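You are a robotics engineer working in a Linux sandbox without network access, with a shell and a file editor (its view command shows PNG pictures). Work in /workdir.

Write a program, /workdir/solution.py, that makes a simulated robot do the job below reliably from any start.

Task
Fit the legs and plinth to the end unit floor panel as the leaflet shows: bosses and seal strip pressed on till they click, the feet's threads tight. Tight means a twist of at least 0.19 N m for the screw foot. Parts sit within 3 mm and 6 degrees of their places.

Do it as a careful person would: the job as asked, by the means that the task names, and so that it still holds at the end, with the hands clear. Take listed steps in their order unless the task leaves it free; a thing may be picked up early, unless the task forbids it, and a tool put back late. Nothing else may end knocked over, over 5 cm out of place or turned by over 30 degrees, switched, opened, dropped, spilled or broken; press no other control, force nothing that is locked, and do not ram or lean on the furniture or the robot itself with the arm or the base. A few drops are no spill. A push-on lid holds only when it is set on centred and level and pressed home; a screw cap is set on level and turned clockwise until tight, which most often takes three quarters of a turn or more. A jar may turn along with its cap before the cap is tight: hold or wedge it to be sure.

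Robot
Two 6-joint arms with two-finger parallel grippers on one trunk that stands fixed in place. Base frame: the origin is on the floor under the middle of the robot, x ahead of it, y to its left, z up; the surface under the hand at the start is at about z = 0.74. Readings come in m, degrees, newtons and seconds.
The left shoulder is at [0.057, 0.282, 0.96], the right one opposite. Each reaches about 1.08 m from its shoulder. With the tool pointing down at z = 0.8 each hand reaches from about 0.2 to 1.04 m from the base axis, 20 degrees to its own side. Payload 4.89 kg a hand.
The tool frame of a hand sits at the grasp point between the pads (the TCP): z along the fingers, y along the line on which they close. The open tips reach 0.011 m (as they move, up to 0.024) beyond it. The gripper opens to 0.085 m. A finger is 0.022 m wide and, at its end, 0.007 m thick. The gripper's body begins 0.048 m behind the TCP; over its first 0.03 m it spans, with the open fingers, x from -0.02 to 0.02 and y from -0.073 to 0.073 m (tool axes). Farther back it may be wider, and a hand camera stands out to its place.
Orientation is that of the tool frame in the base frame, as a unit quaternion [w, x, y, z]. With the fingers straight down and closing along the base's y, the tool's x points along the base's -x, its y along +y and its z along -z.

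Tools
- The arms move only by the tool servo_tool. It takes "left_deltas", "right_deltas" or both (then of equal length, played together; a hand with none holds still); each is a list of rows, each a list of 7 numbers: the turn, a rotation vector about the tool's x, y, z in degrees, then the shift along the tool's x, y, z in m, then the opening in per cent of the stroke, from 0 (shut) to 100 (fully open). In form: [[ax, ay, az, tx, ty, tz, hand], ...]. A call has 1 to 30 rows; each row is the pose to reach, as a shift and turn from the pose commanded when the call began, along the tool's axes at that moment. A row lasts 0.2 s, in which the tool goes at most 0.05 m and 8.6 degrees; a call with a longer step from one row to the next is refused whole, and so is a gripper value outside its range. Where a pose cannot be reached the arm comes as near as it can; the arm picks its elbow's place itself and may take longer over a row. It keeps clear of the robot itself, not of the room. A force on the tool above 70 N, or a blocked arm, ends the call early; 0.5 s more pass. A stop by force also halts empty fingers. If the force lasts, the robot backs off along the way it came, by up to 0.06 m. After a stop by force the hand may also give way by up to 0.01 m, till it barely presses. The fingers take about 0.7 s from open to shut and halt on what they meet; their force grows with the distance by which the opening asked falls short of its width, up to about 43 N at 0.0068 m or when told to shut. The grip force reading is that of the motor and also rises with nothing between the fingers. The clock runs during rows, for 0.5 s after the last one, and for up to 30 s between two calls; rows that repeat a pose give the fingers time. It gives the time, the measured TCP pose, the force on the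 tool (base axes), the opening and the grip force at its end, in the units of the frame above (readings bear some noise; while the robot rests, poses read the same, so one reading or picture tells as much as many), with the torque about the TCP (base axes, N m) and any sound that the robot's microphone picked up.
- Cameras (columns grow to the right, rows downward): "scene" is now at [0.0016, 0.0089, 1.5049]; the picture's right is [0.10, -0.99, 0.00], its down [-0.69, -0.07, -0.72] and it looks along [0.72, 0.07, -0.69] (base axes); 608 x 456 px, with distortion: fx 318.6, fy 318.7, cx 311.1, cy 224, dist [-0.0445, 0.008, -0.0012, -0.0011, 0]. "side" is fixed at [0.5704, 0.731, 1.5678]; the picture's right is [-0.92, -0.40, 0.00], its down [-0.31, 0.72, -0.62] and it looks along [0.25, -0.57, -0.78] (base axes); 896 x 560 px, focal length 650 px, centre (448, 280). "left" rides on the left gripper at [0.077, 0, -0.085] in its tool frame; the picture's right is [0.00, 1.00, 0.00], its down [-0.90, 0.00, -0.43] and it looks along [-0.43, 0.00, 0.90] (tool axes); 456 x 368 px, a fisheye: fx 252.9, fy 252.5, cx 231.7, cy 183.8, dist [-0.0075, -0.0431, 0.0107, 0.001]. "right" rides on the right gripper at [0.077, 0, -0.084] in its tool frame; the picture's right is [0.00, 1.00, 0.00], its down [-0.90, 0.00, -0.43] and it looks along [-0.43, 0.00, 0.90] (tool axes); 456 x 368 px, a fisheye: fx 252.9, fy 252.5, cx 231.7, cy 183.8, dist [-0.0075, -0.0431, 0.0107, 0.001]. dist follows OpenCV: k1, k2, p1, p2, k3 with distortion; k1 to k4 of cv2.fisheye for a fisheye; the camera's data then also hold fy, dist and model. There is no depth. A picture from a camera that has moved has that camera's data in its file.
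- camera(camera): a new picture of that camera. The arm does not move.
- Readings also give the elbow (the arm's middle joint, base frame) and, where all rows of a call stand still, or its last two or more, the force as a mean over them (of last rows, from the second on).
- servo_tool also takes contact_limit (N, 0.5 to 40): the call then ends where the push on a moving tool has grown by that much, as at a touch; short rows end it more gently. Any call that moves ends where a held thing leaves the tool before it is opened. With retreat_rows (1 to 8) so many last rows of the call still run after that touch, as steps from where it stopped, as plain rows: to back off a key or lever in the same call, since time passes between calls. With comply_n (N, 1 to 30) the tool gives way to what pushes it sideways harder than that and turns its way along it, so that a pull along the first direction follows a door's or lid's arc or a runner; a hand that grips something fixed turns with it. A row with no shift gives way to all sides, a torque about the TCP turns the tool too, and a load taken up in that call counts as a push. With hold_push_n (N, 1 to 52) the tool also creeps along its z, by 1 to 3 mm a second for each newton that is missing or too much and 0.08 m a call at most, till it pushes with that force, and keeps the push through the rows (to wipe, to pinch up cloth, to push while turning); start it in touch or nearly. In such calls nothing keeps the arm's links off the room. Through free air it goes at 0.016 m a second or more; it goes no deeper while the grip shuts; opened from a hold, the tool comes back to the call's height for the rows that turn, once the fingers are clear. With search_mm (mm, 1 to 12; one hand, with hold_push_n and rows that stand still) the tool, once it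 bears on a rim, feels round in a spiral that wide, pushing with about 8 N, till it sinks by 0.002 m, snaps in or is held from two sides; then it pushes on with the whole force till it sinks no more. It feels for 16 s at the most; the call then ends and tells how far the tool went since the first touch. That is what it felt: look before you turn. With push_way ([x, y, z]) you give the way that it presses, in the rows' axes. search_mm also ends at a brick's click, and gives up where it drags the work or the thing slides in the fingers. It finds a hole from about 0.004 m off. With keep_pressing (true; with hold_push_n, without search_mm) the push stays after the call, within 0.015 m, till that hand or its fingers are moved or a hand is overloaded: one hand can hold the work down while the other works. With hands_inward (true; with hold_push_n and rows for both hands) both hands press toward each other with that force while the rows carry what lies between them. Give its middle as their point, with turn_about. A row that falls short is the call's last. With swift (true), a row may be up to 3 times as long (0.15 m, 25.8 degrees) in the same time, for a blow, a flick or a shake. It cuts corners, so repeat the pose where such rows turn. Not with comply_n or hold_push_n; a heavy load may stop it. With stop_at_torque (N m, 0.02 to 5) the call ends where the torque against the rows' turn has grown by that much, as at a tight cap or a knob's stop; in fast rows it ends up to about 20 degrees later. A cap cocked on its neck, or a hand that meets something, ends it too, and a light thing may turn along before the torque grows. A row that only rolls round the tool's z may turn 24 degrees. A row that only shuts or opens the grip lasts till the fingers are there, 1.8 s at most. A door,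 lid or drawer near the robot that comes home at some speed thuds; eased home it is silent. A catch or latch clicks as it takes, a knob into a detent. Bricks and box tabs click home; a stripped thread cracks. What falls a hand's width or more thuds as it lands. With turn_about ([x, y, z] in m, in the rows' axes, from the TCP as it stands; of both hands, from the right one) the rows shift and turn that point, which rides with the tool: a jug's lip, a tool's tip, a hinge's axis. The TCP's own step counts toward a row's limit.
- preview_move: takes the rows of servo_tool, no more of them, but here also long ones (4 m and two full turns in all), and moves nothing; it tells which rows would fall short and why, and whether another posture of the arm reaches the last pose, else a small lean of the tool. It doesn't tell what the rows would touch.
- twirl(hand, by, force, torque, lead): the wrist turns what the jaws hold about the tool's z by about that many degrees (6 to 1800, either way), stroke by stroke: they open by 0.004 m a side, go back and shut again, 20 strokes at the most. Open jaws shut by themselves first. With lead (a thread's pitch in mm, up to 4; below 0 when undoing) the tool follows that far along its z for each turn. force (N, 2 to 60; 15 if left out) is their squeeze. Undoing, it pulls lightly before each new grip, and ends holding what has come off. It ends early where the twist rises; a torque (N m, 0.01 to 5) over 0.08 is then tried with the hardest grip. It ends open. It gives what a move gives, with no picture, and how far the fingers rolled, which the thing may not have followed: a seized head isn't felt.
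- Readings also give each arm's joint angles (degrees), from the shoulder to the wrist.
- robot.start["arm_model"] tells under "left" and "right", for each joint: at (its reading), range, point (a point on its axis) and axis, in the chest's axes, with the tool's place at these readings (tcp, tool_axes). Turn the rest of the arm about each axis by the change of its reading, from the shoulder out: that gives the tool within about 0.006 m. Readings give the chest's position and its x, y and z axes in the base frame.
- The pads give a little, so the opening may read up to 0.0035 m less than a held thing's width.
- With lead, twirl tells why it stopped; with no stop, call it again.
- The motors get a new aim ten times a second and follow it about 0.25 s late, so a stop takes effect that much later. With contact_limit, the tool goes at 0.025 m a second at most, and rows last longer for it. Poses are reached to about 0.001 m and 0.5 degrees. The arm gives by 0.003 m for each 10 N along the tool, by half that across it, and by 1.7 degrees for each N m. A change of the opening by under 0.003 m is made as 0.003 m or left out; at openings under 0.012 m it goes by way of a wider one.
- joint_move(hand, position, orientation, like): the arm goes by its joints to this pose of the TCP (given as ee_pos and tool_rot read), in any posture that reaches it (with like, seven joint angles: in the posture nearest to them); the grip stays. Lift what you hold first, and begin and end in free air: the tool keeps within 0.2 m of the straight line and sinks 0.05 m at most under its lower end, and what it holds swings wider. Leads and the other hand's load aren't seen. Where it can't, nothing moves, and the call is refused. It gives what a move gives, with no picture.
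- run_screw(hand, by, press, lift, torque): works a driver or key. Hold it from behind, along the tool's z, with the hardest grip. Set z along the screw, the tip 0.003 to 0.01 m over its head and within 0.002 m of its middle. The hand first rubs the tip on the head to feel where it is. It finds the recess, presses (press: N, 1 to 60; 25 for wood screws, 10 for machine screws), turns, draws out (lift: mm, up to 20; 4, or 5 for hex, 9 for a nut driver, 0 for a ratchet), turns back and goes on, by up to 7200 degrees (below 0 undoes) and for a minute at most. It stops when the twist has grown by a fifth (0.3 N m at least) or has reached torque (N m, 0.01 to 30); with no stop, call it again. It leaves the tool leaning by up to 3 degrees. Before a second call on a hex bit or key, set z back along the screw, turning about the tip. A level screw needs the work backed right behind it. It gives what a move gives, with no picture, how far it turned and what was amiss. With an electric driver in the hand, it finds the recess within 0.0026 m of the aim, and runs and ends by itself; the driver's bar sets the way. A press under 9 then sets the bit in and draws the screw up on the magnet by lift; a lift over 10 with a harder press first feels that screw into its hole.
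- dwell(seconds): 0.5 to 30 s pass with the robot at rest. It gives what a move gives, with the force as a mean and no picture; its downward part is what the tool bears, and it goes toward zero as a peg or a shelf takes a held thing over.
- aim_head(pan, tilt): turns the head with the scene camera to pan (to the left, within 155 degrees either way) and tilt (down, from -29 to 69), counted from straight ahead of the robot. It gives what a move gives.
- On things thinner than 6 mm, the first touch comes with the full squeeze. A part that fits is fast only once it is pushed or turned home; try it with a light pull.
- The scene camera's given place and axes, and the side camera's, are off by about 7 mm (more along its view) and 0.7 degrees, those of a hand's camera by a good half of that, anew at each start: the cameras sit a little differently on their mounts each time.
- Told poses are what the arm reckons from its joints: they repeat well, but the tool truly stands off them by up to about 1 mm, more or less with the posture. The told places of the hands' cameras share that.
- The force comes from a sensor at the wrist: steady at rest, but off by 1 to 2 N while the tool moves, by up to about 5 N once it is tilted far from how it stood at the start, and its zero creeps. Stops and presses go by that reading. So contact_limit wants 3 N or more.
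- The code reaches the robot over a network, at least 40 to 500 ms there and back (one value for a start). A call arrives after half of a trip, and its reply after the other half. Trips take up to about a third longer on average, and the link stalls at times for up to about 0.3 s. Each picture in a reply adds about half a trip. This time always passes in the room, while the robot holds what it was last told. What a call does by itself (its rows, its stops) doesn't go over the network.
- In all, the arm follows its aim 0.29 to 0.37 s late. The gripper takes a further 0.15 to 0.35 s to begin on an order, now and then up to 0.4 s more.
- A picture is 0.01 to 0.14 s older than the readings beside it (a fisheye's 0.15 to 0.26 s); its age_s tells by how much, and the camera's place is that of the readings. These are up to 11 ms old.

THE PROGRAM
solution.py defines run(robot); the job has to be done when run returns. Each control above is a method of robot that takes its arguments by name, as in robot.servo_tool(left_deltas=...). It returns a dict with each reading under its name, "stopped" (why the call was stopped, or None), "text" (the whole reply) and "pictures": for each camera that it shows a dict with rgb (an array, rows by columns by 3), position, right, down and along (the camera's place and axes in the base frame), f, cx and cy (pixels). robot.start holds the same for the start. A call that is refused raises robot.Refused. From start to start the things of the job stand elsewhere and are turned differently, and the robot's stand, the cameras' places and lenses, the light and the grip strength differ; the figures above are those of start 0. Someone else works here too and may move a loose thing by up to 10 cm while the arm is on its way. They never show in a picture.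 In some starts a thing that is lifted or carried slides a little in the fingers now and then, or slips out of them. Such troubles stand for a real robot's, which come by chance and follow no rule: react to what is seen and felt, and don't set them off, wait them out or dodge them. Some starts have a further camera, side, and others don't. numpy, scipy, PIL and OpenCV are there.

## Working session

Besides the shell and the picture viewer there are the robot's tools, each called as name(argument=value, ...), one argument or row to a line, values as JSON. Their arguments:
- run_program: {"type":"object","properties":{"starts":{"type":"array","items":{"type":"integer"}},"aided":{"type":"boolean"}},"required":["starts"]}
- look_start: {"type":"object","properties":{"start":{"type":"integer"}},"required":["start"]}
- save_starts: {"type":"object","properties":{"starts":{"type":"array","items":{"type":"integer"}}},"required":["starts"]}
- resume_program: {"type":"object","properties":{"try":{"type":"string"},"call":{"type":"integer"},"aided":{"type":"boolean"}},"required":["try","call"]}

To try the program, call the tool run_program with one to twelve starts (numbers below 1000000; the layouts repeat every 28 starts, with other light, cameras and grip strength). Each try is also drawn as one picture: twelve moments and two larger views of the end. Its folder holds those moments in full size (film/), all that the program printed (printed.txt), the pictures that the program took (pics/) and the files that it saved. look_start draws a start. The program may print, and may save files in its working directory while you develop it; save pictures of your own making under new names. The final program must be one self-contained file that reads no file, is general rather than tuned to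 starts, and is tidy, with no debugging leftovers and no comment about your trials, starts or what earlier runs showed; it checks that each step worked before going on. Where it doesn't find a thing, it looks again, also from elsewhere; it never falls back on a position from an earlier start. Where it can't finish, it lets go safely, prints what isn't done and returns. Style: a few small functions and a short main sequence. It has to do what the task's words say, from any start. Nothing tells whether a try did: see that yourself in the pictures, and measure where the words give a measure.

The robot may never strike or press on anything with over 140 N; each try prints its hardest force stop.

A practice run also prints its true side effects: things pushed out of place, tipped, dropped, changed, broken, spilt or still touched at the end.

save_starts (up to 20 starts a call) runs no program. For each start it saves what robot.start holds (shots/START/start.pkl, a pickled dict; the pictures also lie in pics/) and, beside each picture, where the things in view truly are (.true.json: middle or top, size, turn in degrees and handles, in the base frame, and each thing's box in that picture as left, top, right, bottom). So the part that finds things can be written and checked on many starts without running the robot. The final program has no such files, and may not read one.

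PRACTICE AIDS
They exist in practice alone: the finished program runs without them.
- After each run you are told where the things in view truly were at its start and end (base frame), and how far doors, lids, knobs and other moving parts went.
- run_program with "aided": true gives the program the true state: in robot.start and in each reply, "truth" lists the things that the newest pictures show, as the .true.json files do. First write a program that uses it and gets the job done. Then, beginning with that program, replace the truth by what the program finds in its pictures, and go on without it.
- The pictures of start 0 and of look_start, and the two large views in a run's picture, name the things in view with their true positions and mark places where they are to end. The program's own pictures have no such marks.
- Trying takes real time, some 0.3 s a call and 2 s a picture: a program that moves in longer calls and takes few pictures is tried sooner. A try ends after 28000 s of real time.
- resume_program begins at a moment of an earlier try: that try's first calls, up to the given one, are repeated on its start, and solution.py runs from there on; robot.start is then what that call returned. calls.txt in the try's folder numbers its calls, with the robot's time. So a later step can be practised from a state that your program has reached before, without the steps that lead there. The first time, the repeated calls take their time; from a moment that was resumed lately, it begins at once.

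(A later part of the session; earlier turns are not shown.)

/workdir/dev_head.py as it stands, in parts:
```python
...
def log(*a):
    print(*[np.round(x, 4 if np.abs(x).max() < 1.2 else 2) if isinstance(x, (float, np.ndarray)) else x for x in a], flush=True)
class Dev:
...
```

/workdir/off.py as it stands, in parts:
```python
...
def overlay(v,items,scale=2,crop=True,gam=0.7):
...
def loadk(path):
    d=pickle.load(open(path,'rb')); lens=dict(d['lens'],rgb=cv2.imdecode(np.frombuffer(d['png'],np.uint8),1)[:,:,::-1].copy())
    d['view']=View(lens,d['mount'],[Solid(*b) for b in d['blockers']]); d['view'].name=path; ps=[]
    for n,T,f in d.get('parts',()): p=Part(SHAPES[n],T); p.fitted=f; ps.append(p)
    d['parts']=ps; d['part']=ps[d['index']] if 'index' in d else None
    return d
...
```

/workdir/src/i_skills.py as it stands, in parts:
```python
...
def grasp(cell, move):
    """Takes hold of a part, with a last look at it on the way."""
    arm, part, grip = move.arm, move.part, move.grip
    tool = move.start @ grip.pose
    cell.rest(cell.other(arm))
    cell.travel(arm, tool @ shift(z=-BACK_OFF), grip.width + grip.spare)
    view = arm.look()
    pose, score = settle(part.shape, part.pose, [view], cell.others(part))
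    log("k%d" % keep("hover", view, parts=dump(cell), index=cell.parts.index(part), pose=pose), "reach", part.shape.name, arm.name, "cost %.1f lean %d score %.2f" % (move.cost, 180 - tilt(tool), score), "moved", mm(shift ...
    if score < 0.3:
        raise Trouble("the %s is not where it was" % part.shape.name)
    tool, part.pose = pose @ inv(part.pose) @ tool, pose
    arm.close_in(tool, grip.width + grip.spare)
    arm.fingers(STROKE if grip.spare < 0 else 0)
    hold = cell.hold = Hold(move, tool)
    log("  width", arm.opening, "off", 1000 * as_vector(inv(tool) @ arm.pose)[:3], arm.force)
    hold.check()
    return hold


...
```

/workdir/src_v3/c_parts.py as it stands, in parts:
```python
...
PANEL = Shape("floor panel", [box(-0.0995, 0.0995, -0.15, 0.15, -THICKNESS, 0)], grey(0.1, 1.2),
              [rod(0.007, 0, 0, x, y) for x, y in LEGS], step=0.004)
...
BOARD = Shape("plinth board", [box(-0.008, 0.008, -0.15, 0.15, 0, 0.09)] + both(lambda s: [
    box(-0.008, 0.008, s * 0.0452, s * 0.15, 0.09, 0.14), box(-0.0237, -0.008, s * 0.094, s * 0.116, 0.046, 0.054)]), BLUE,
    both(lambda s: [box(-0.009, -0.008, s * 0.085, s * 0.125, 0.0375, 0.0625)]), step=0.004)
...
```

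run_program(
  starts=[0,8],
  aided=true,
)

```text
start 0: the program crashed; ended at 1109 s after 572 calls; force stops 0; side effects: none; picture: runs/026_start0/film.png
truly, at the start (base frame, m): end unit floor panel middle [0.788, 0.131, 0.749], turned 89.0 degrees; leg tube middle [0.779, 0.47, 0.805], turned -12.0 degrees; leg tube middle [0.629, 0.367, 0.805], turned -127.0 degrees; leg tube middle [0.766, 0.417, 0.805], turned -90.0 degrees; leg tube middle [0.705, 0.475, 0.805], turned -56.0 degrees; plinth peg ring middle [0.66, -0.274, 0.755], turned 166.0 degrees; plinth peg ring middle [0.737, -0.202, 0.755], turned 5.0 degrees; notched plinth board middle [0.975, 0.0, 0.816], turned -90.0 degrees; plinth vent grille middle [0.948, 0.219, 0.765], turned -105.0 degrees; leg boss middle [0.854, 0.417, 0.768], turned -90.0 degrees; screw foot middle [0.791, -0.104, 0.761], turned 90.0 degrees; leg boss middle [0.854, 0.333, 0.768], turned -90.0 degrees; screw foot middle [0.658, -0.126, 0.761], turned 43.0 degrees; leg boss middle [0.936, 0.417, 0.768], turned -90.0 degrees; screw foot middle [0.908, -0.103, 0.761], turned -11.0 degrees; leg boss middle [0.936, 0.333, 0.768], turned -90.0 degrees
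truly, at the end (base frame, m): end unit floor panel middle [0.789, 0.13, 0.749], turned 90.0 degrees; leg tube middle [0.851, 0.234, 0.828], turned -87.0 degrees; leg tube middle [0.755, 0.025, 0.828], turned -157.0 degrees; leg tube middle [0.755, 0.236, 0.828], turned -135.0 degrees; leg tube middle [0.849, 0.025, 0.828], turned -146.0 degrees; plinth peg ring middle [0.743, 0.237, 0.806], turned 89.0 degrees; plinth peg ring middle [0.742, 0.026, 0.806], turned 86.0 degrees; notched plinth board middle [0.706, 0.137, 0.828], turned 89.0 degrees; plinth vent grille middle [0.95, 0.216, 0.765], turned -106.0 degrees; leg boss middle [0.851, 0.235, 0.769], turned 135.0 degrees; screw foot middle [0.791, -0.104, 0.761], turned 90.0 degrees; leg boss middle [0.754, 0.025, 0.769], turned -106.0 degrees; screw foot middle [0.658, -0.126, 0.761], turned 43.0 degrees; leg boss middle [0.756, 0.235, 0.769], turned -105.0 degrees; screw foot middle [0.908, -0.103, 0.761], turned -11.0 degrees; leg boss middle [0.849, 0.025, 0.769], turned -90.0 degrees
ouch [ 0.7  -0.95 27.65] [ 0.3  0.1 -0.8]
    touch [ 0.33 -1.01 18.09] [ 0.4 -0.5  0. ]
Trouble: the vent grille does not go in
  k55 held 0.51 [ 4.77 -0.43 -0.    0.19 -7.92 -0.14] | true [-2.1  2.1 11.9] yaw -5 tilt 28/12
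  set down at 5.05 [ 1.2 -0.1  1.4]
panel still there? 0.68 [-0.7997  0.98   -0.144  -0.0061 -0.012   0.2509]
  still there? screw foot 0.85
  still there? screw foot 0.81
  still there? screw foot 0.81
  still there? screw foot 0.72
  still there? seal strip 0.77
  still there? vent grille 0.55
  found True []
  found True []
  found True []
  found False []
  found False []
  found False []
Trouble: no clear way for the left arm
panel still there? 0.63 [ 0.3701  0.0913  0.069  -0.0133  0.0054  0.1374]
  still there? screw foot 0.84
  still there? screw foot 0.81
  still there? screw foot 0.78
  still there? screw foot 0.70
  still there? seal strip 0.72
  still there? vent grille 0.53
  found True []
  found True []
  found True []
  found False []
  found False []
  found False []
Trouble: no clear way for the left arm
Traceback (most recent call last):
  File "solution.py", line 1556, in run
    attempt(cell, fit_part, shape, seat)
    ~~~~~~~^^^^^^^^^^^^^^^^^^^^^^^^^^^^^
  File "solution.py", line 1478, in attempt
    raise last
  File "solution.py", line 1474, in attempt
    return step(cell, *arguments)
  File "solution.py", line 1317, in fit_part
    hold = pick(cell, move)
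  File "solution.py", line 1154, in pick
    hold = grasp(cell, move)
  File "solution.py", line 1138, in grasp
    cell.travel(arm, tool @ shift(z=-BACK_OFF), grip.width + grip.spare)
    ~~~~~~~~~~~^^^^^^^^^^^^^^^^^^^^^^^^^^^^^^^^^^^^^^^^^^^^^^^^^^^^^^^^^
  File "solution.py", line 868, in travel
    arm.travel(goal, Room(solids, self.clutter), opening, hold and apply(hold.offset, hold.part.shape.points))
    ~~~~~~~~~~^^^^^^^^^^^^^^^^^^^^^^^^^^^^^^^^^^^^^^^^^^^^^^^^^^^^^^^^^^^^^^^^^^^^^^^^^^^^^^^^^^^^^^^^^^^^^^^^
  File "solution.py", line 794, in travel
    stopped = self.play(self.route(goal, width, room, load), opening)["stopped"]
                        ~~~~~~~~~~^^^^^^^^^^^^^^^^^^^^^^^^^
  File "solution.py", line 789, in route
    raise Trouble("no clear way for the %s arm" % self.name)
<run_path>.Trouble: no clear way for the left arm

start 8: the program crashed; ended at 1045 s after 607 calls; force stops 0; side effects: unit seal is still touched; picture: runs/026_start8/film.png
truly, at the start (base frame, m): end unit floor panel middle [0.809, 0.169, 0.749], turned -93.0 degrees; leg tube middle [0.632, 0.377, 0.805], turned -52.0 degrees; leg tube middle [0.62, 0.478, 0.805], turned -90.0 degrees; leg tube middle [0.995, 0.477, 0.805], turned 81.0 degrees; leg tube middle [0.872, 0.53, 0.805], turned 112.0 degrees; plinth peg ring middle [0.672, -0.045, 0.755], turned -89.0 degrees; plinth peg ring middle [0.634, -0.133, 0.755], turned -176.0 degrees; notched plinth board middle [0.975, 0.05, 0.816], turned -90.0 degrees; plinth vent grille middle [0.966, 0.271, 0.765], turned -90.0 degrees; leg boss middle [0.854, 0.467, 0.768], turned -90.0 degrees; screw foot middle [0.806, -0.052, 0.761], turned -54.0 degrees; leg boss middle [0.854, 0.383,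 0.768], turned -90.0 degrees; screw foot middle [0.727, -0.18, 0.761], turned 131.0 degrees; leg boss middle [0.773, 0.376, 0.768], turned -102.0 degrees; screw foot middle [0.906, -0.113, 0.761], turned -90.0 degrees; leg boss middle [0.936, 0.383, 0.768], turned -90.0 degrees
truly, at the end (base frame, m): end unit floor panel middle [0.808, 0.169, 0.749], turned -93.0 degrees; leg tube middle [0.835, 0.062, 0.828], turned -86.0 degrees; leg tube middle [0.847, 0.272, 0.828], turned -106.0 degrees; leg tube middle [0.741, 0.067, 0.828], turned 60.0 degrees; leg tube middle [0.752, 0.277, 0.828], turned 18.0 degrees; plinth peg ring middle [0.847, 0.061, 0.806], turned -94.0 degrees; plinth peg ring middle [0.859, 0.272, 0.806], turned -92.0 degrees; notched plinth board middle [0.889, 0.163, 0.828], turned -93.0 degrees; plinth vent grille middle [0.898, 0.163, 0.873], turned -93.0 degrees; leg boss middle [0.741, 0.067, 0.769], turned -144.0 degrees; screw foot middle [0.806, -0.052, 0.761], turned -54.0 degrees; leg boss middle [0.836, 0.062, 0.769], turned -108.0 degrees; screw foot middle [0.727, -0.18, 0.761], turned 131.0 degrees; leg boss middle [0.752, 0.277, 0.769], turned -77.0 degrees; screw foot middle [0.906, -0.113, 0.761], turned -90.0 degrees; leg boss middle [0.847, 0.272, 0.769], turned -93.0 degrees
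8 10.51] [-0.2 -0.5  0.6]
   aim [-0.9995  0.0318]
    touch [ 0.02  0.15 10.32] [-0.2 -0.9 -0.4]
   aim [ 0.9995 -0.0318]
    touch [-0.43 -0.   10.49] [-0.3 -0.9 -0.9]
   aim [-2.    0.06]
    touch [-0.04  0.27 10.67] [-0.1 -1.3  0.6]
   aim [ 2.   -0.06]
    touch [-0.01 -0.43 10.34] [ 0.1 -0.8 -0.6]
   aim [-3.   0.1]
    touch [ 0.04  0.94 10.67] [-0.4 -0.8  0.5]
   aim [ 3.  -0.1]
    touch [ 0.39  0.01 10.34] [ 0.  -0.8  0.1]
Trouble: the seal strip does not go in
  k79 held 0.93 [ 0.4052 -0.2316 -0.0041  0.2553  0.5558  0.1982] 
  set down at 0.801 [ 0.8 -1.6  1.3]
panel still there? 0.83 [ 0.246  -0.1046 -0.0514  0.0193 -0.0078  0.032 ]
  still there? screw foot 0.88
  still there? screw foot 0.78
  still there? screw foot 0.81
  still there? screw foot 0.78
  still there? seal strip 0.84
  found True []
  found True []
  found True []
  found False []
  found False []
  found False []
k80 reach seal strip left cost 0.7 lean 9 score 0.95 moved [ 0.7092 -0.6404  0.0939  0.001  -0.0001 -0.071 ] at [0.6426 0.1694 0.7416] 
  width 0.0215 off [ 0.2113 -0.2681  0.3784] [ 0.2 -0.8  0.3]
  k81 held 0.91 [-4.91 -0.28 -0.01  0.27  0.24 -0.02] 
  k82 held 0.91 [-1.0623  0.2592 -0.0068 -0.276   0.6605  0.2454] 
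  k83 assembly 0.78 [-0.0534  0.1156  0.3357 -0.0753  0.0262 -0.0653] | true [ 1.   0.1 -0.2] yaw 0 tilt 0/0
  k[84, 85] board 0.53 [88.48 -1.66  0.31  0.1   0.   -0.37] | true [ 1.2  1.1 -0.1] yaw 1 tilt 0/0
   aim [0. 0.]
    touch [ 0.28  0.24 10.02] [ 0.3 -1.3  0.4]
   aim [-0.9981  0.0623]
    touch [ 0.78 -0.    9.84] [ 0.6 -1.1  0.7]
   aim [ 0.9981 -0.0623]
    touch [-0.1258 -0.2379  0.4297] [-0.4 -1.3  0.3]
   home False [ 2.08 -0.59  0.09] [-2.4 -0.6 35. ]
Trouble: the seal strip did not click
Traceback (most recent call last):
  File "solution.py", line 1556, in run
    attempt(cell, fit_part, shape, seat)
    ~~~~~~~^^^^^^^^^^^^^^^^^^^^^^^^^^^^^
  File "solution.py", line 1478, in attempt
    raise last
  File "solution.py", line 1474, in attempt
    return step(cell, *arguments)
  File "solution.py", line 1320, in fit_part
    press_home(hold, goal)
    ~~~~~~~~~~^^^^^^^^^^^^
  File "solution.py", line 1292, in press_home
    raise Trouble("the %s did not click" % shape.name)
<run_path>.Trouble: the seal strip did not click
```

```bash
cd /workdir; cat > show.sh <<'E'
#!/bin/bash
grep -v "still there\|found True \[\]\|found False \[\]\|^  File\|^    [a-z~^].*(\|^    ~\|^  width" runs/$1/printed.txt | sed 's/  */ /g; s/\[ /\[/g; s/np.float64//g' | cut -c1-${2:-170}
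E
chmod +x show.sh; ./show.sh 026_start0 | head -190
```

```text
 found True [('plinth board', (0.56), [0.983, 0.001, 0.746], 0)]
 found True [('screw foot', (0.86), [0.658, -0.126, 0.74], 0), ('screw foot', (0.8), [0.908, -0.102, 0.74], 0), ('leg tube', (0.8), [0.628, 0.367, 0.74], 0), ('screw foot
 found True [('seal strip', (0.79), [0.643, 0.094, 0.74], 0), ('vent grille', (0.64), [0.948, 0.22, 0.74], 0)]
== saved survey call 39 t 71.1
k1 reach leg boss left cost 0.1 lean 0 score 0.73 moved [-0.3051 0.2819 -0.0521 0.0005 -0.0027 -0.0002] at [0.8535 0.3338 0.7577] | true [0.5 -0.8 0. ] tilt 0/0
 k2 held 0.74 [0.446 0.8045 0.0172 -0.0864 -0.9641 -0.0096] | true [0.1 -0.8 0.5] tilt 0/1
 k3 assembly 0.79 [0.5678 -0.5975 0.1626 -0.0034 0.0283 -0.0106] | true [0.3 -0.6 0. ] yaw -1 tilt 0/0
 aim [0. 0.]
 touch [0.42 -0.32 1.32] [0.3 1.4 1.6]
 #54 125s servo_tool {'hold_push_n': 30, 'push_way': [-0.01, -0.0, 1.0]} heard: snap
 home True [0.3454 -0.2317 0.0232] [-7.7 4.4 30.5]
 after k4 0.76 [0.2 -0.2 0.4 0. -0.7 -0. ] | true [0.6 -0.8 0.8] tilt 0/0 t=131
k5 reach leg boss left cost 0.1 lean 0 score 0.74 moved [-0.6375 -0.1063 0.0086 0.0005 -0.0025 -0.0044] at [0.9352 0.4177 0.7578] | true [0.8 -0.7 -0.1] tilt 0/0
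 k6 held 0.75 [-0.1067 0.6029 0.0186 0.2791 -0.8765 0.0147] | true [0.5 -1.1 0.8] tilt 1/0
 k7 assembly 0.75 [-0.406 0.4889 0.1718 0.0053 -0.0404 0.1305] | true [-0.1 -1.1 -0.1] yaw 0 tilt 0/0
 aim [0. 0.]
 touch [0.05 0.17 7.96] [1.4 0.4 0.1]
 touch [0.197 0.0058 1.1611] [0.3 -0.2 2.7]
 #75 162s servo_tool {'hold_push_n': 30, 'push_way': [-0.01, -0.0, 1.0]} heard: snap
 home True [0.2802 0.0662 -0.5376] [-7. 2. 27.1]
 after k8 0.79 [-0.3 0.3 0.1 0.1 -0.7 0. ] | true [0.8 -0.3 0.6] tilt 0/0 t=168
k9 reach leg boss left cost 0.1 lean 0 score 0.72 moved [-0.3357 0.0486 -0.0252 -0.0001 -0.0036 -0.0021] at [0.9355 0.334 0.7577] | true [0.5 -1. 0.1] tilt 0/0
 k10 held 0.77 [0.46 0.51 0.01 -0.11 -1.45 -0.02] | true [-0.3 -0.4 0.3] tilt 0/1
 k11 assembly 0.82 [0.5399 -0.1057 -0.1694 -0.0108 -0.0041 0.0309] | true [0.4 -1.2 0. ] yaw 0 tilt 0/0
 aim [0. 0.]
 touch [0.27 -0.25 1.5 ] [0.8 0.5 2.2]
 #94 194s servo_tool {'hold_push_n': 30, 'push_way': [-0.03, -0.0, 1.0]} heard: snap
 home True [0.6063 -0.3474 -0.1034] [-9.7 5. 31.1]
 after k12 0.77 [0.3 0. 0.3 -0.1 -0.6 -0. ] | true [0.5 -0.9 0.8] tilt 0/0 t=200
k13 reach leg boss left cost 0.4 lean 0 score 0.66 moved [0.157 -0.6867 -0.0028 0.0016 0.0022 -0.0011] at [0.854 0.417 0.7578] | true [-0. -0. -0.] tilt 0/0
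 k14 held 0.76 [0.2415 0.5278 0.0143 -0.3751 -0.9232 0.0151] | true [-0.1 -0.9 0.5] tilt 0/1
 k15 assembly 0.79 [-0.5774 0.253 0.2078 0.0288 0.0022 0.0412] | true [-0.2 -0.9 -0.2] yaw 0 tilt 0/0
 aim [0. 0.]
 touch [0.434 0.2879 1.0786] [1.4 0.8 1.2]
 #113 234s servo_tool {'hold_push_n': 30, 'push_way': [-0.01, 0.01, 1.0]} heard: snap
 home True [0.5742 -0.1128 -0.4248] [-8.6 2. 29.1]
 after k16 0.77 [-0.1 -0. 0.2 0.1 -0.6 0. ] | true [0.9 -0.7 0.6] tilt 0/0 t=240
== saved leg boss call 118 t 240.2
k17 reach seal strip right cost 12.2 lean 19 score 0.89 moved [-0. 1.58 0.15 0. -0. -0.13] at [0.643 0.0952 0.7405] 
 k18 held 0.81 [-3.94 0.25 -0.01 -0.21 0.58 0.24] 
 set down at 1.38 [-1. -1.5 3. ]
k19 reach leg tube left cost 0.0 lean 0 score 0.76 moved [-0.1399 0.0005 0.0073 -0.005 -0.0038 0.0049] at [0.6283 0.3675 0.7398] | true [0.7 -0.5 0.2] tilt 0/0
 k20 held 0.76 [0.404 0.7967 0.0005 0.4382 -0.1058 0.0202] | true [0.9 -0.9 0.9] tilt 0/0
 k21 assembly 0.83 [0.3352 -0.3082 0.0792 -0.029 -0.0036 0.0907] | true [1.2 -1.2 -0.3] yaw 0 tilt 0/0
 aim [0. 0.]
 touch [0.4611 -0.0608 -0.5115] [0.8 1.1 1.5]
 home False [0.6611 -0.2608 -0.7115] [-0.9 1.6 14.2]
 after k22 0.80 [-0.8 -0.2 -0.4 -0.1 0.2 0. ] | true [1. -1.3 -0.2] tilt 0/0 t=315
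k23 reach leg tube left cost 0.0 lean 0 score 0.72 moved [-0.5305 -0.4332 0.0003 -0.0009 -0.0022 -0.0127] at [0.7651 0.4172 0.7396] | true [0.9 -0.2 0.4] tilt 0/0
 k24 held 0.80 [0.2326 0.4603 0.0002 0.2054 0.0873 -0.0056] | true [0.5 -0.4 0.7] tilt 0/0
 k25 assembly 0.81 [-0.4651 0.2636 -0.0848 -0.0113 -0.0037 -0.1029] | true [0.7 -1. -0.2] yaw 0 tilt 0/0
 aim [0. 0.]
 touch [0.5733 0.2768 -0.6006] [0.8 0.7 1. ]
 home False [0.7733 0.1768 -0.7006] [-0.9 1.2 14.1]
 after k26 0.82 [-0.1 0.1 -0.2 -0.2 0.2 0. ] | true [1.8 -0.1 -0.2] tilt 0/0 t=348
k27 reach leg tube left cost 0.2 lean 10 score 0.74 moved [0.3641 -1.0228 0.05 -0.0009 0.0023 -0.0085] at [0.7043 0.4743 0.74 ] | true [0.7 0.7 -0. ] tilt 0/0
 k28 held 0.73 [0.5121 0.348 0.0114 0.1242 -0.3929 -0.068 ] | true [0.7 -0.7 0.5] tilt 0/0
 k29 assembly 0.79 [0.1368 0.0636 -0.1682 0.0713 -0.078 0.0799] | true [0.9 -0.9 -0. ] yaw 0 tilt 0/0
 aim [0. 0.]
 touch [0.2456 -0.6385 0.0876] [0.7 0.1 1.3]
 home False [0.9735 -0.755 -0.1055] [-0.8 0.2 15.4]
 after k30 0.77 [-0.7 -0.4 -0.7 0. 0. -0. ] | true [-0.4 -0.8 -0. ] tilt 0/0 t=382
k31 reach leg tube left cost 0.1 lean 0 score 0.74 moved [-0.314 -0.9366 0.0298 -0.002 -0.0023 -0.0039] at [0.7783 0.4695 0.7398] | true [0.7 0.5 0.2] tilt 0/0
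 k32 held 0.70 [0.4348 0.4966 0.0009 -0.2609 -0.2733 0.0151] | true [1. -0.9 0. ] tilt 0/0
 k33 assembly 0.79 [-0.2411 0.0592 -0.138 -0.1236 0.0148 -0.039 ] | true [0.6 -0.9 0.1] yaw 0 tilt 0/0
 aim [0. 0.]
 touch [-0.3421 -0.3341 0.0967] [1.1 0.7 1.8]
 home False [0.4579 -0.4341 0.1967] [-1.1 1.5 14.1]
 after k34 0.79 [-1.1 -0.4 0.2 -0.2 0. 0. ] | true [0.7 -1.5 0. ] tilt 0/0 t=416
== saved leg tube call 210 t 416.5
k35 reach peg ring right cost 5.5 lean 45 score 0.70 moved [-0.4082 1.1322 -0.0401 -0.0004 -0.0002 0.1803] at [0.7382 -0.2132 0.7403] | true [-0.2 -0.8 1.2] yaw 0 tilt 0/
 k36 held 0.71 [0.3826 -0.2103 0.0193 -0.3375 -0.5511 0.0168] | true [0.9 -0.6 1.8] yaw 0 tilt 0/0
 k37 assembly 0.80 [0.4139 0.4171 -0.2808 0.0429 -0.0371 -0.0858] | true [1. -0.4 0.4] yaw 0 tilt 0/0
 aim [0. 0.]
 touch [0.8742 -0.2649 1.1798] [1.1 -0.3 3.1]
 home False [0.8742 -0.2649 1.1798] [1.1 -0.3 3.1]
 after k38 0.72 [-0.3 0.1 0.3 -0. 0.3 0.3] | true [2.1 -0.7 2.9] yaw 0 tilt 0/0 t=455
k39 reach peg ring left cost 6.5 lean 44 score 0.69 moved [0.5369 -0.154 -0.0482 0.0003 -0.0013 0.193 ] at [0.6634 -0.2629 0.7403] | true [-0.5 0.6 1.2] yaw -0 tilt 0/0
 k40 held 0.67 [-1.54 0.18 -0.01 -0.47 2.48 0.32] | true [0.6 -0.2 2.9] yaw 0 tilt 0/2
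 k41 assembly 0.76 [-0.2863 0.7448 0.6564 -0.0118 -0.0442 0.1526] | true [0.8 0.3 -0.2] yaw 0 tilt 0/0
 aim [0. 0.]
 touch [-0.88 -0.97 100.4 ] [-0.8 -0.3 1. ]
 aim [0.0144 -0.9999]
 touch [-0.33 0.46 100.18] [-0.7 -0.2 0.3]
 aim [-0.0144 0.9999]
 touch [-0.276 0.4103 -0.7567] [-0.9 -0.3 -0.8]
 home False [-0.29 1.41 -0.76] [-0.9 -0.3 -0.8]
 after k42 0.73 [0.1 -2.5 -0.2 0.8 0.2 2.2] | true [-0.1 2.2 2.1] yaw 0 tilt 0/0 t=522
== saved peg ring call 257 t 521.8
k43 reach plinth board left cost 3.9 lean 35 score 0.48 moved [0.3925 -0.3856 0.0699 -0.0012 -0.008 0.1441] at [0.9835 0.0002 0.7457] | true [-0.5 -0.2 0.3] yaw -0 tilt 0
 k44 held 0.72 [0.1798 0.004 0.0037 0.061 -0.1289 0.4301] | true [-0.1 -0.2 -0.3] yaw 0 tilt 0/0
 k45 assembly 0.97 [0.62 -1.77 0.01 0. 0.01 -0.18] | true [1.4 -1.5 -0.3] yaw 0 tilt 0/0
 aim [0. 0.]
 touch [0.3753 -0.1976 -0.4467] [2.6 -0.3 1.8]
 home False [0.3753 -0.1976 -0.4467] [2.6 -0.3 1.8]
 after k46 0.70 [-0.2 -0.8 -0.3 -0. -0. -0.1] | true [0.6 0.1 -0.4] yaw 0 tilt 0/0 t=573
== saved plinth board call 276 t 573.2
k47 reach vent grille left cost 1.9 lean 9 score 0.63 moved [-0.6341 -0.6344 -0.0785 0.0011 0.0017 0.0497] at [0.9478 0.2189 0.7395] | true [0.2 0.1 0.5] yaw -1 tilt 0/0
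Trouble: no clear way for the left arm
 k48 held 0.69 [0.1882 0.1251 0.003 -0.6951 -0.4118 0.2873] | true [0.1 -0.2 0.8] yaw -0 tilt 1/1
 set down at -0.0494 [2.1 0.6 1.9]
Trouble: no clear way for the left arm
k49 reach vent grille left cost 3.1 lean 14 score 0.47 moved [-0.0463 -0.0502 0.0923 -0.0005 0.001 -0.1149] at [0.949 0.2196 0.7392] | true [0. -0.7 0.8] yaw 0 tilt 0/0
 k50 held 0.70 [-1.49 0.63 -0.01 0.51 -0.73 -0.25] | true [-0.2 0.4 1.6] yaw 0 tilt 1/1
 k51 held 0.69 [-0.0412 0.1641 -0.0201 0.0978 0.3201 0.1198] | true [-0.7 0.4 2. ] yaw -0 tilt 1/0
 k52 assembly 0.73 [0.5916 -0.6207 0.7153 0.0264 -0.0147 -0.2572] | true [0.1 -1.4 0.1] yaw 0 tilt 0/0
 k[53, 54] board 0.49 [89.96 8.19 -0.31 0.03 -0. 0.31] | true [-1. 8.3 0.2] yaw 0 tilt 0/0
 aim [0. 0.]
 touch [0.16 -0.39 47.78] [0.4 0.4 -0.7]
 aim [0.0011 1. ]
 touch [0.18 -0.09 47.59] [0. 0.7 -0.7]
 aim [-0.0011 -1. ]
 touch [0.36 -0.09 47.38] [0.5 0.4 -0.5]
 aim [-1. 0.0011]
 touch [-0.37 0.09 45.98] [1.2 0.1 0.1]
 aim [1. -0.0011]
 touch [0.77 -0.11 45.04] [0.2 0.2 -0.8]
 aim [-0.9989 1.0011]
 touch [0.36 -0.28 43.32] [1.2 0.5 0.6]
 aim [1.0011 0.9989]
 touch [0.06 -0.28 43.68] [0.8 0.3 0. ]
 aim [-1.0011 -0.9989]
 touch [0.69 0.22 43.42] [0.4 1.2 -0.7]
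 aim [0.9989 -1.0011]
 touch [0.37 0.12 43.02] [0.6 1. 0.1]
 aim [0. 2.]
 touch [1.07 -0.58 42.72] [0.3 0.5 0.5]
 aim [-0. -2.]
 touch [-0.21 0.02 43.28] [1.3 0.7 1.1]
 aim [-1. 2.]
 touch [-0.1 -0.44 42.46] [0.8 0.9 0.9]
 aim [1. 2.]
 touch [-0.07 0.16 42.52] [0.8 0.3 0.7]
 aim [-1. -2.]
 touch [0.29 -0.52 42.28] [-0.1 0. 0.3]
 aim [1. -2.]
 touch [0.61 0.22 42.48] [0.1 1.3 1. ]
 aim [-2. 0.]
 touch [-0.04 0.05 41.36] [0.2 0.6 1. ]
 aim [2. -0.]
 touch [0.27 -0.21 41.24] [0.1 2. 0.2]
 aim [-2. 1.]
 touch [-0.28 0.12 40.22] [0.6 0.6 0.4]
 aim [2. 1.]
 touch [0.87 0.02 40.06] [0.6 0.9 -0.5]
 aim [-2. -1.]
 touch [0.36 -0.58 40.02] [0.9 0.8 0.9]
 aim [2. -1.]
 touch [-0.09 -0.31 39.69] [1.1 0.5 0.7]
 aim [0. 3.]
 touch [0.42 -0.55 38.54] [0. 0.5 -0.5]
 touch [0.76 -0.08 26.02] [0.7 1.2 -1.2]
 touch [0.49 -0.68 16.05] [0.6 -0.6 0.9]
 aim [-0. -3.]
 touch [0.72 0.26 18.65] [0.4 0.8 0.4]
 aim [-1. 3.]
 touch [-0.18 -0.12 16.08] [1. 0.8 1.2]
 aim [1. 3.]
 touch [0.7 -0.95 27.65] [0.3 0.1 -0.8]
 touch [0.33 -1.01 18.09] [0.4 -0.5 0. ]
Trouble: the vent grille does not go in
 k55 held 0.51 [4.77 -0.43 -0. 0.19 -7.92 -0.14] | true [-2.1 2.1 11.9] yaw -5 tilt 28/12
 set down at 5.05 [1.2 -0.1 1.4]
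Trouble: no clear way for the left arm
Trouble: no clear way for the left arm
Traceback (most recent call last):
<run_path>.Trouble: no clear way for the left arm
```

```bash
cd /workdir && python3 - <<'E'
p='/workdir/dev_head.py'; s=open(p).read()
s=s.replace("""    print(*[np.round(x, 4 if np.abs(x).max() < 1.2 else 2) if isinstance(x, (float, np.ndarray)) else x for x in a], flush=True)""",
"""    print(*['[%s]' % ' '.join('%.1f' % v for v in x) if isinstance(x, np.ndarray) else '%.4f' % x if isinstance(x, float) else x for x in a], flush=True)""")
open(p,'w').write(s)
E
sed -i 's/"at", pose\[:3, 3\]/"at", 1000 * pose[:3, 3]/' src/i_skills.py
cat > show.sh <<'E'
#!/bin/bash
grep -v "still there\|found True \[\]\|found False \[\]\|^  File\|^    [a-z_.]*(\|^    [a-z]* = \|^    ~\|^  width\|^   aim \[0.0* 0" runs/$1/printed.txt | python3 -c "
import sys,re
for l in sys.stdin:
    l=re.sub(r'(?<![\d.])(-?\d+\.\d{3,})(?=[ \]])',lambda m:'%.1f'%float(m[1]) if not l.startswith(' k') or 1 else m[1],l); l=re.sub(r' +',' ',l).replace('[ ','[').replace('np.float64','').replace('-0.0','0').replace('0.0','0')
    print(l.rstrip()[:${2:-170}])"
E
./show.sh 026_start8 | awk 'NR<=3 || NR>=33' | head -210
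```

```text
 found True [('plinth board', (0.61), [0.982, 05, 0.7], 0)]
 found True [('screw foot', (0.85), [0.725, -0.18, 0.74], 0), ('leg tube', (0.81), [0.631, 0.377, 0.74], 0), ('leg tube', (0.79), [0.871, 0.53, 0.74], 0), ('screw foot', 
 found True [('seal strip', (0.75), [0.642, 0.145, 0.74], 0), ('vent grille', (0.72), [0.965, 0.271, 0.74], 0)]
== saved leg boss call 116 t 204.6
k17 reach vent grille left cost 1.4 lean 20 score 0.47 moved [0.7 -0.8 0 0 0 -0.1] at [1.0 0.3 0.7] | true [0.3 0.5 0.3] yaw 0 tilt 0/0
 k18 held 0.74 [0.2 -0.2 0 0.2 0.3 0.2] | true [-0.1 1.1 0.4] yaw 1 tilt 0/0
 set down at -0.6 [0.9 -0.3 -0.1]
k19 reach leg tube left cost 0 lean 0 score 0.75 moved [-0.2 -0.3 0 0 0 0] at [0.6 0.5 0.7] | true [1.6 -0.2 -0.1] tilt 0/0
 k20 held 0.83 [-0.1 0.3 0 0.5 -0.2 0] | true [1. -0.7 0.4] tilt 0/0
 k21 assembly 0.83 [-0.8 -0.3 -0.2 0 0 -0.1] | true [1.1 -0.1 -0. ] yaw 0 tilt 0/0
 touch [0.8 0.1 -0.1] [-0.3 -0.9 0.8]
 home False [0.6 0.2 -0.2 ] [-0.2 -0.3 13.9]
 after k22 0.84 [-1. -0. 0.3 -0.1 0. 0. ] | true [1. -0.1 -0.1] tilt 0/0 t=272
k23 reach leg tube left cost 0 lean 0 score 0.81 moved [-0.1 -0.3 0 0 0 0] at [0.6 0.4 0.7] | true [1.2 0. -0.1] tilt 0/0
 k24 held 0.83 [-0.5 0.4 0 0 0.3 0] | true [0.8 -0.5 0.1] tilt 0/0
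 k25 assembly 0.85 [0 0.3 0.2 0 0 0] | true [1.1 -0.3 -0.3] yaw 0 tilt 0/0
 touch [0 -0.5 0] [-0.2 -0.9 0.8]
 home False [1.2 -0.9 -0.2 ] [-0.9 0.4 13.9]
 after k26 0.82 [-1.1 -0.4 0.4 -0.1 0.1 0. ] | true [0.1 -0.6 -0.1] tilt 0/0 t=302
k27 reach leg tube left cost 0.1 lean 0 score 0.77 moved [0 -0.7 0 0 0 0] at [0.9 0.5 0.7] | true [1.1 0.7 0.1] tilt 0/0
 k28 held 0.82 [0.4 0.4 0 0.5 0.2 0] | true [1.2 -0.5 0.1] tilt 0/0
 k29 assembly 0.73 [0 -0.2 0 0 0 -0.1] | true [1.1 -0.1 -0.3] yaw 0 tilt 0/0
 touch [-0.1 -0.6 -0.4] [0.1 -0.2 0.9]
 home False [1.39 -0.72 -0.95] [-1.7 -1.1 14.1]
 after k30 0.83 [-1.2 0.2 -0.3 -0.1 0.1 0. ] | true [0.7 -0.1 -0.5] tilt 0/0 t=333
k31 reach leg tube left cost 0.4 lean 10 score 0.72 moved [-0.3 0.3 04 0 0 0] at [1.0 0.5 0.74 ] | true [1.3 -0.5 0. ] tilt 0/0
 k32 held 0.79 [-1.59 03 0. -0.15 0.58 02] | true [1. -0.1 0.2] tilt 1/0
 k33 assembly 0.84 [0.2 0 -0.2 0 0 0.1] | true [0.8 -0.1 -0.1] yaw 0 tilt 0/0
 touch [-0.1 -0.2 0.1 ] [0.4 -0.3 0. ]
 home False [-0.1 -0.3 -0.1] [-0.6 0.6 14.5]
 after k34 0.79 [-1.1 -0.4 0.2 -0.1 0.1 0. ] | true [-0.3 -0.4 -0.1] tilt 0/0 t=362
== saved leg tube call 206 t 362.4
k35 reach peg ring left cost 3.9 lean 40 score 0.62 moved [0.5 -0.3 0 0 0 0.2] at [0.6 -0.1 0.7] | true [0.9 -0.1 1.1] yaw -0 tilt 0/0
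 k36 held 0.83 [0.6 -0.3 0 0 0.4 0.5] | true [0.5 0.1 1.6] yaw -0 tilt 0/0
 k37 assembly 0.87 [0.1 0.3 0 0 0 0] | true [0.7 -0.4 -0.1] yaw 0 tilt 0/0
 touch [-0.1 0.7 0.9 ] [-0.4 -2.3 1.9]
 home False [-0.1 0.7 0.9 ] [-0.4 -2.3 1.9]
 after k38 0.76 [-0.3 -0.1 -0.5 0.3 0. 1.8] | true [0.6 0.2 2.3] yaw 1 tilt 0/0 t=396
k39 reach peg ring right cost 6.8 lean 40 score 0.58 moved [0.96 -1.2 -0. 0. 0. -0.29] at [0.7 0 0.7] | true [-0.3 1.2 1.1] yaw -0 tilt 0/0
 k40 held 0.58 [-1.94 04 01 0.15 -3.05 06] | true [0.3 0.7 6.2] yaw -0 tilt 4/2
 k41 assembly 0.80 [0.2 -1.2 0.1 0.1 0 -0.1] | true [0.6 0.8 -0.2] yaw 0 tilt 0/0
 touch [0.38 -0.13 100.62] [-0.8 -1.5 -0.5]
 touch [02 -0.13 95.92] [-1. -1.4 -0.5]
 aim [0.1 1.0]
 touch [0.54 01 95.88] [-0.8 -1.1 1.4]
 aim [-0.1 -1.0]
 touch [-0.25 -0.57 -3.57] [-0.9 -0.7 0.3]
 home False [-0.31 -1.57 -3.57] [-0.9 -0.7 0.3]
 after k42 0.69 [-0.6 -1.5 -0.7 0.9 0.2 0.8] | true [-0.3 0.2 2.6] yaw -1 tilt 0/0 t=442
== saved peg ring call 251 t 442.0
k43 reach plinth board left cost 1.4 lean 30 score 0.62 moved [0.4 0.4 0.5 0 0 0.1] at [1.0 0.1 0.7] | true [0.2 -0.3 0.3] yaw -0 tilt 0/0
 k44 held 0.66 [0 -0.1 0 0.1 -0.5 0.1] | true [0.7 -0.1 -0.4] yaw 0 tilt 0/0
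 k45 assembly 0.64 [-0.6 0.7 0.7 0 0 0.1] | true [1.2 0. -0.9] yaw -0 tilt 0/0
 touch [-0.7 -0.5 -0.8] [-0.7 0.7 4.4]
 home False [-0.7 -0.5 -0.8] [-0.7 0.7 4.4]
 after k46 0.75 [-2.4 -0.9 -0.9 -0.1 0.5 -0.4] | true [-0.2 -0.5 -0.7] yaw -0 tilt 0/0 t=477
== saved plinth board call 269 t 477.1
k47 reach vent grille left cost 0.3 lean 9 score 0.74 moved [-0.7 0.4 -0.1 0 0 -0.2] at [0.7 0.2 0.8] | true [0.9 -0.2 -0.3] yaw 0 tilt 0/0
 k48 held 0.76 [-0.7 0 0 0.3 -0.1 -0.3] | true [-0.2 0.1 -0.7] yaw -0 tilt 0/0
 k49 assembly 0.77 [-0.1 0.3 -0.2 0 0 0] | true [1.2 -0.3 -0.6] yaw 0 tilt 0/0
 k[50] board 0.67 [88.71 -1.31 -0.2 09 -0. -0.49] | true [1.4 0.3 -0.3] yaw 1 tilt 0/0
 touch [0.6 0 -0.1 ] [-0.1 -0.4 1.1]
 home False [0.6 0.1 -0.3] [-0.6 -0.5 5.5]
 after k51 0.81 [-0.4 0.5 -1.8 0.2 -0.1 -0.2] | true [0.5 0.8 -0.3] yaw -0 tilt 0/0 t=508
== saved vent grille call 288 t 508.1
k52 reach seal strip left cost 0.7 lean 9 score 0.90 moved [1.17 -3.09 0.15 -0. -0. 02] at [0.6 0.1 0.7]
 k53 held 0.86 [-6.59 -0.19 02 0.15 1.05 -0.12]
 k54 held 0.88 [-1.6 0.35 01 -0.4 0.16 0.19]
 k55 assembly 0.77 [0.4 -0.2 -0.2 -0.1 0.1 -0.1] | true [0.9 0. -0.5] yaw 0 tilt 0/0
 k[56, 57] board 0.58 [88.96 -19.94 -0.12 03 -0. 01] | true [1.8 19.4 -0.2] yaw 0 tilt 0/0
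 touch [0.1 0.5 -0.5] [0.1 -0.9 0.4]
 home False [0.9 0.3 -0.7] [-2.2 -0.4 34.2]
Trouble: the seal strip did not click
 k58 held 0.90 [-0.6 -0.3 0 0.3 1.0 0]
 set down at 1.24 [0.7 -0.1 0.6]
k59 reach seal strip left cost 0.7 lean 9 score 0.94 moved [0.39 -1.38 0.12 -0. -0. 08] at [0.6 0.2 0.7]
 k60 held 0.91 [-5.62 -0. 02 07 0.66 -0.12]
 k61 held 0.89 [-0.6 -0.2 0 0.2 0.6 0]
 k62 assembly 0.78 [0 0 0.23 -0.1 0.1 -0.1] | true [0.9 0.2 -0.1] yaw 0 tilt 0/0
 k[63, 64] board 0.58 [88.83 -1.77 0. 0.1 0. 02] | true [0.9 1.5 0.2] yaw 0 tilt 0/0
 touch [-0.4 0.3 0 ] [-0.1 -0.8 -0.2]
 home False [0.4 0.3 -0.4] [-2.6 -0.3 35.4]
Trouble: the seal strip did not click
 k65 held 0.93 [-0.1 -0.1 0 0.2 1.0 0.2]
 set down at 0.9 [0.4 -0.8 0.2]
k66 reach seal strip left cost 0.7 lean 9 score 0.96 moved [0.9 -0.9 0.1 0 0 -0.1] at [0.6 0.2 0.7]
 k67 held 0.92 [-6.52 09 02 05 0.63 -0.13]
 k68 held 0.90 [0 -0.1 0 0.1 0.5 0.1]
 k69 assembly 0.77 [-0.2 0 0.3 -0.1 0.1 0] | true [1.2 0.2 -0.1] yaw 0 tilt 0/0
 k[70, 71] board 0.60 [88.39 -1.92 03 07 0. -0.36] | true [1.5 1.4 0.2] yaw 0 tilt 0/0
 touch [05 0.41 9.86] [0.4 -1. -0.7]
 aim [-1.0 0.1]
 touch [0.44 0.59 10.41] [0.1 -1. 0.5]
 aim [1.0 -0.1]
 touch [-0.2 0.4 0.5] [-0.2 -0.9 0.6]
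 home False [2.15 -0.22 0.29] [-2.1 0.2 35.8]
Trouble: the seal strip did not click
 k72 held 0.93 [-1.0 0.2 0 -0.2 0.9 0.1]
 set down at 0.8 [0.7 -0.8 0.4]
k73 reach seal strip left cost 0.7 lean 9 score 0.95 moved [1.0 -1.2 0.1 0 0 -0.1] at [0.6 0.2 0.7]
 k74 held 0.89 [-3.77 -0.22 01 0.16 0.23 -0.26]
 k75 held 0.90 [-2.21 0.19 01 -0.21 0.23 0.1 ]
 k76 assembly 0.77 [0.1 -0.1 0.2 -0.1 0 -0.1 ] | true [1. 0.2 -0. ] yaw 0 tilt 0/0
 k[77, 78] board 0.42 [91.27 -1.8 0.11 06 0. 1.62] | true [-1.5 1.8 0.3] yaw -1 tilt 0/0
 touch [0.37 0.28 10.51] [-0.2 -0.5 0.6]
 aim [-1.0 0]
 touch [02 0.15 10.32] [-0.2 -0.9 -0.4]
 aim [1.0 0]
 touch [-0.43 -0. 10.49] [-0.3 -0.9 -0.9]
 aim [-2. 06]
 touch [04 0.27 10.67] [-0.1 -1.3 0.6]
 aim [2. 06]
 touch [01 -0.43 10.34] [0.1 -0.8 -0.6]
 aim [-3. 0.1]
 touch [04 0.94 10.67] [-0.4 -0.8 0.5]
 aim [3. -0.1]
 touch [0.39 01 10.34] [0. -0.8 0.1]
Trouble: the seal strip does not go in
 k79 held 0.93 [0.4 -0.2 0 0.3 0.6 0.2]
 set down at 0.8 [0.8 -1.6 1.3]
k80 reach seal strip left cost 0.7 lean 9 score 0.95 moved [0.7 -0.6 0.1 0 0 -0.1 ] at [0.6 0.2 0.7]
 k81 held 0.91 [-4.91 -0.28 01 0.27 0.24 02]
 k82 held 0.91 [-1.1 0.3 0 -0.3 0.7 0.2]
 k83 assembly 0.78 [-0.1 0.1 0.3 -0.1 0 -0.1] | true [1. 0.1 -0.2] yaw 0 tilt 0/0
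 k[84, 85] board 0.53 [88.48 -1.66 0.31 0.1 0. -0.37] | true [1.2 1.1 -0.1] yaw 1 tilt 0/0
 touch [0.28 0.24 102] [0.3 -1.3 0.4]
 aim [-1.0 0.1]
 touch [0.78 -0. 9.84] [0.6 -1.1 0.7]
 aim [1.0 -0.1]
 touch [-0.1 -0.2 0.4] [-0.4 -1.3 0.3]
 home False [2.08 -0.59 09] [-2.4 -0.6 35. ]
Trouble: the seal strip did not click
Traceback (most recent call last):
<run_path>.Trouble: the seal strip did not click
```

```bash
cd /workdir && cat > show.sh <<'E'
#!/bin/bash
grep -v "still there\|found True \[\]\|found False \[\]\|^  File\|^    [a-z_.]*(\|^    [a-z]* = \|^    ~\|^  width\|^   aim \[-\?0.0 -\?0.0" runs/$1/printed.txt | sed 's/  */ /g; s/np.float64//g; s/-0\.0\([] ]\)/0\1/g; s/\([[ ]\)0\.0\([] ]\)/\10\2/g; s/\([[ ]\)0\.0\([] ]\)/\10\2/g' | cut -c1-${2:-170}
E
grep -v "^    #" runs/016_start2/printed.txt | grep -A4 "reach seal" | cut -c1-170; cat mont.py; cat > t_d.py <<'E'
from off import *
ims=[]
for f in sys.argv[1:]:
    d=loadk(glob.glob('runs/%s/k%03d_*.pkl'%(f.split(':')[0],int(f.split(':')[1])))[0]); sh=d['part'].shape if d['part'] else BOARD if d['kind']=='board' else PANEL
    ims.append(overlay(d['view'],[(sh,d['pose'])],scale=1.5,crop=False))
while len(ims)%2: ims.append(ims[0]*0)
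cv2.imwrite('v/a.png',np.vstack([np.hstack(ims[i:i+2]) for i in range(0,len(ims),2)]))
E
cp t_d.py kv.py; python3 kv.py 026_start8:59 026_start8:60 026_start8:56 026_start8:57
```

```text
k16 reach seal strip right cost 2.7 score 0.92 moved [-0.57  1.69  0.15 -0.    0.    0.02] at [ 0.664  -0.0103  0.7404]
  width 0.0216 off [ 0.613   0.1612 -0.2334] [-0.1  0.   0.2]
  k17 held 0.84 [ 0.1195  0.6792 -0.0068 -0.7897 -0.1792  0.1788]
  assembly 0.80 [-0.2293  0.9977 -1.0249  0.051  -0.0045  0.0331]
  board 0.00 [ 0.  0.  0. -0.  0. -0.]
import sys,cv2,numpy as np,glob
def mont(files,out,cols=3,scale=1.5,flip=True,crop=None):
    ims=[]
    for f in files:
        im=cv2.imread(f) if isinstance(f,str) else f
        if crop: im=im[crop[1]:crop[3],crop[0]:crop[2]]
        if flip: im=im[::-1,::-1]
        im=cv2.resize(np.ascontiguousarray(im),None,fx=scale,fy=scale,interpolation=cv2.INTER_CUBIC)
        if isinstance(f,str): cv2.putText(im,f.split('/')[-1][:-4],(5,18),0,0.6,(0,255,255),2)
        ims.append(im)
    h=max(i.shape[0] for i in ims); w=max(i.shape[1] for i in ims)
    ims=[cv2.copyMakeBorder(i,0,h-i.shape[0],0,w-i.shape[1],0) for i in ims]
    while len(ims)%cols: ims.append(ims[0]*0)
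    cv2.imwrite(out,np.vstack([np.hstack(ims[i:i+cols]) for i in range(0,len(ims),cols)]))
if __name__=='__main__':
    d=sys.argv[1]; fs=[]
    for n in sys.argv[4:]: fs+=sorted(glob.glob(f'{d}/pics/{int(n):03d}_*.png'))
    mont(fs,'v/a.png',int(sys.argv[2]),abs(float(sys.argv[3])),float(sys.argv[3])>0)
```

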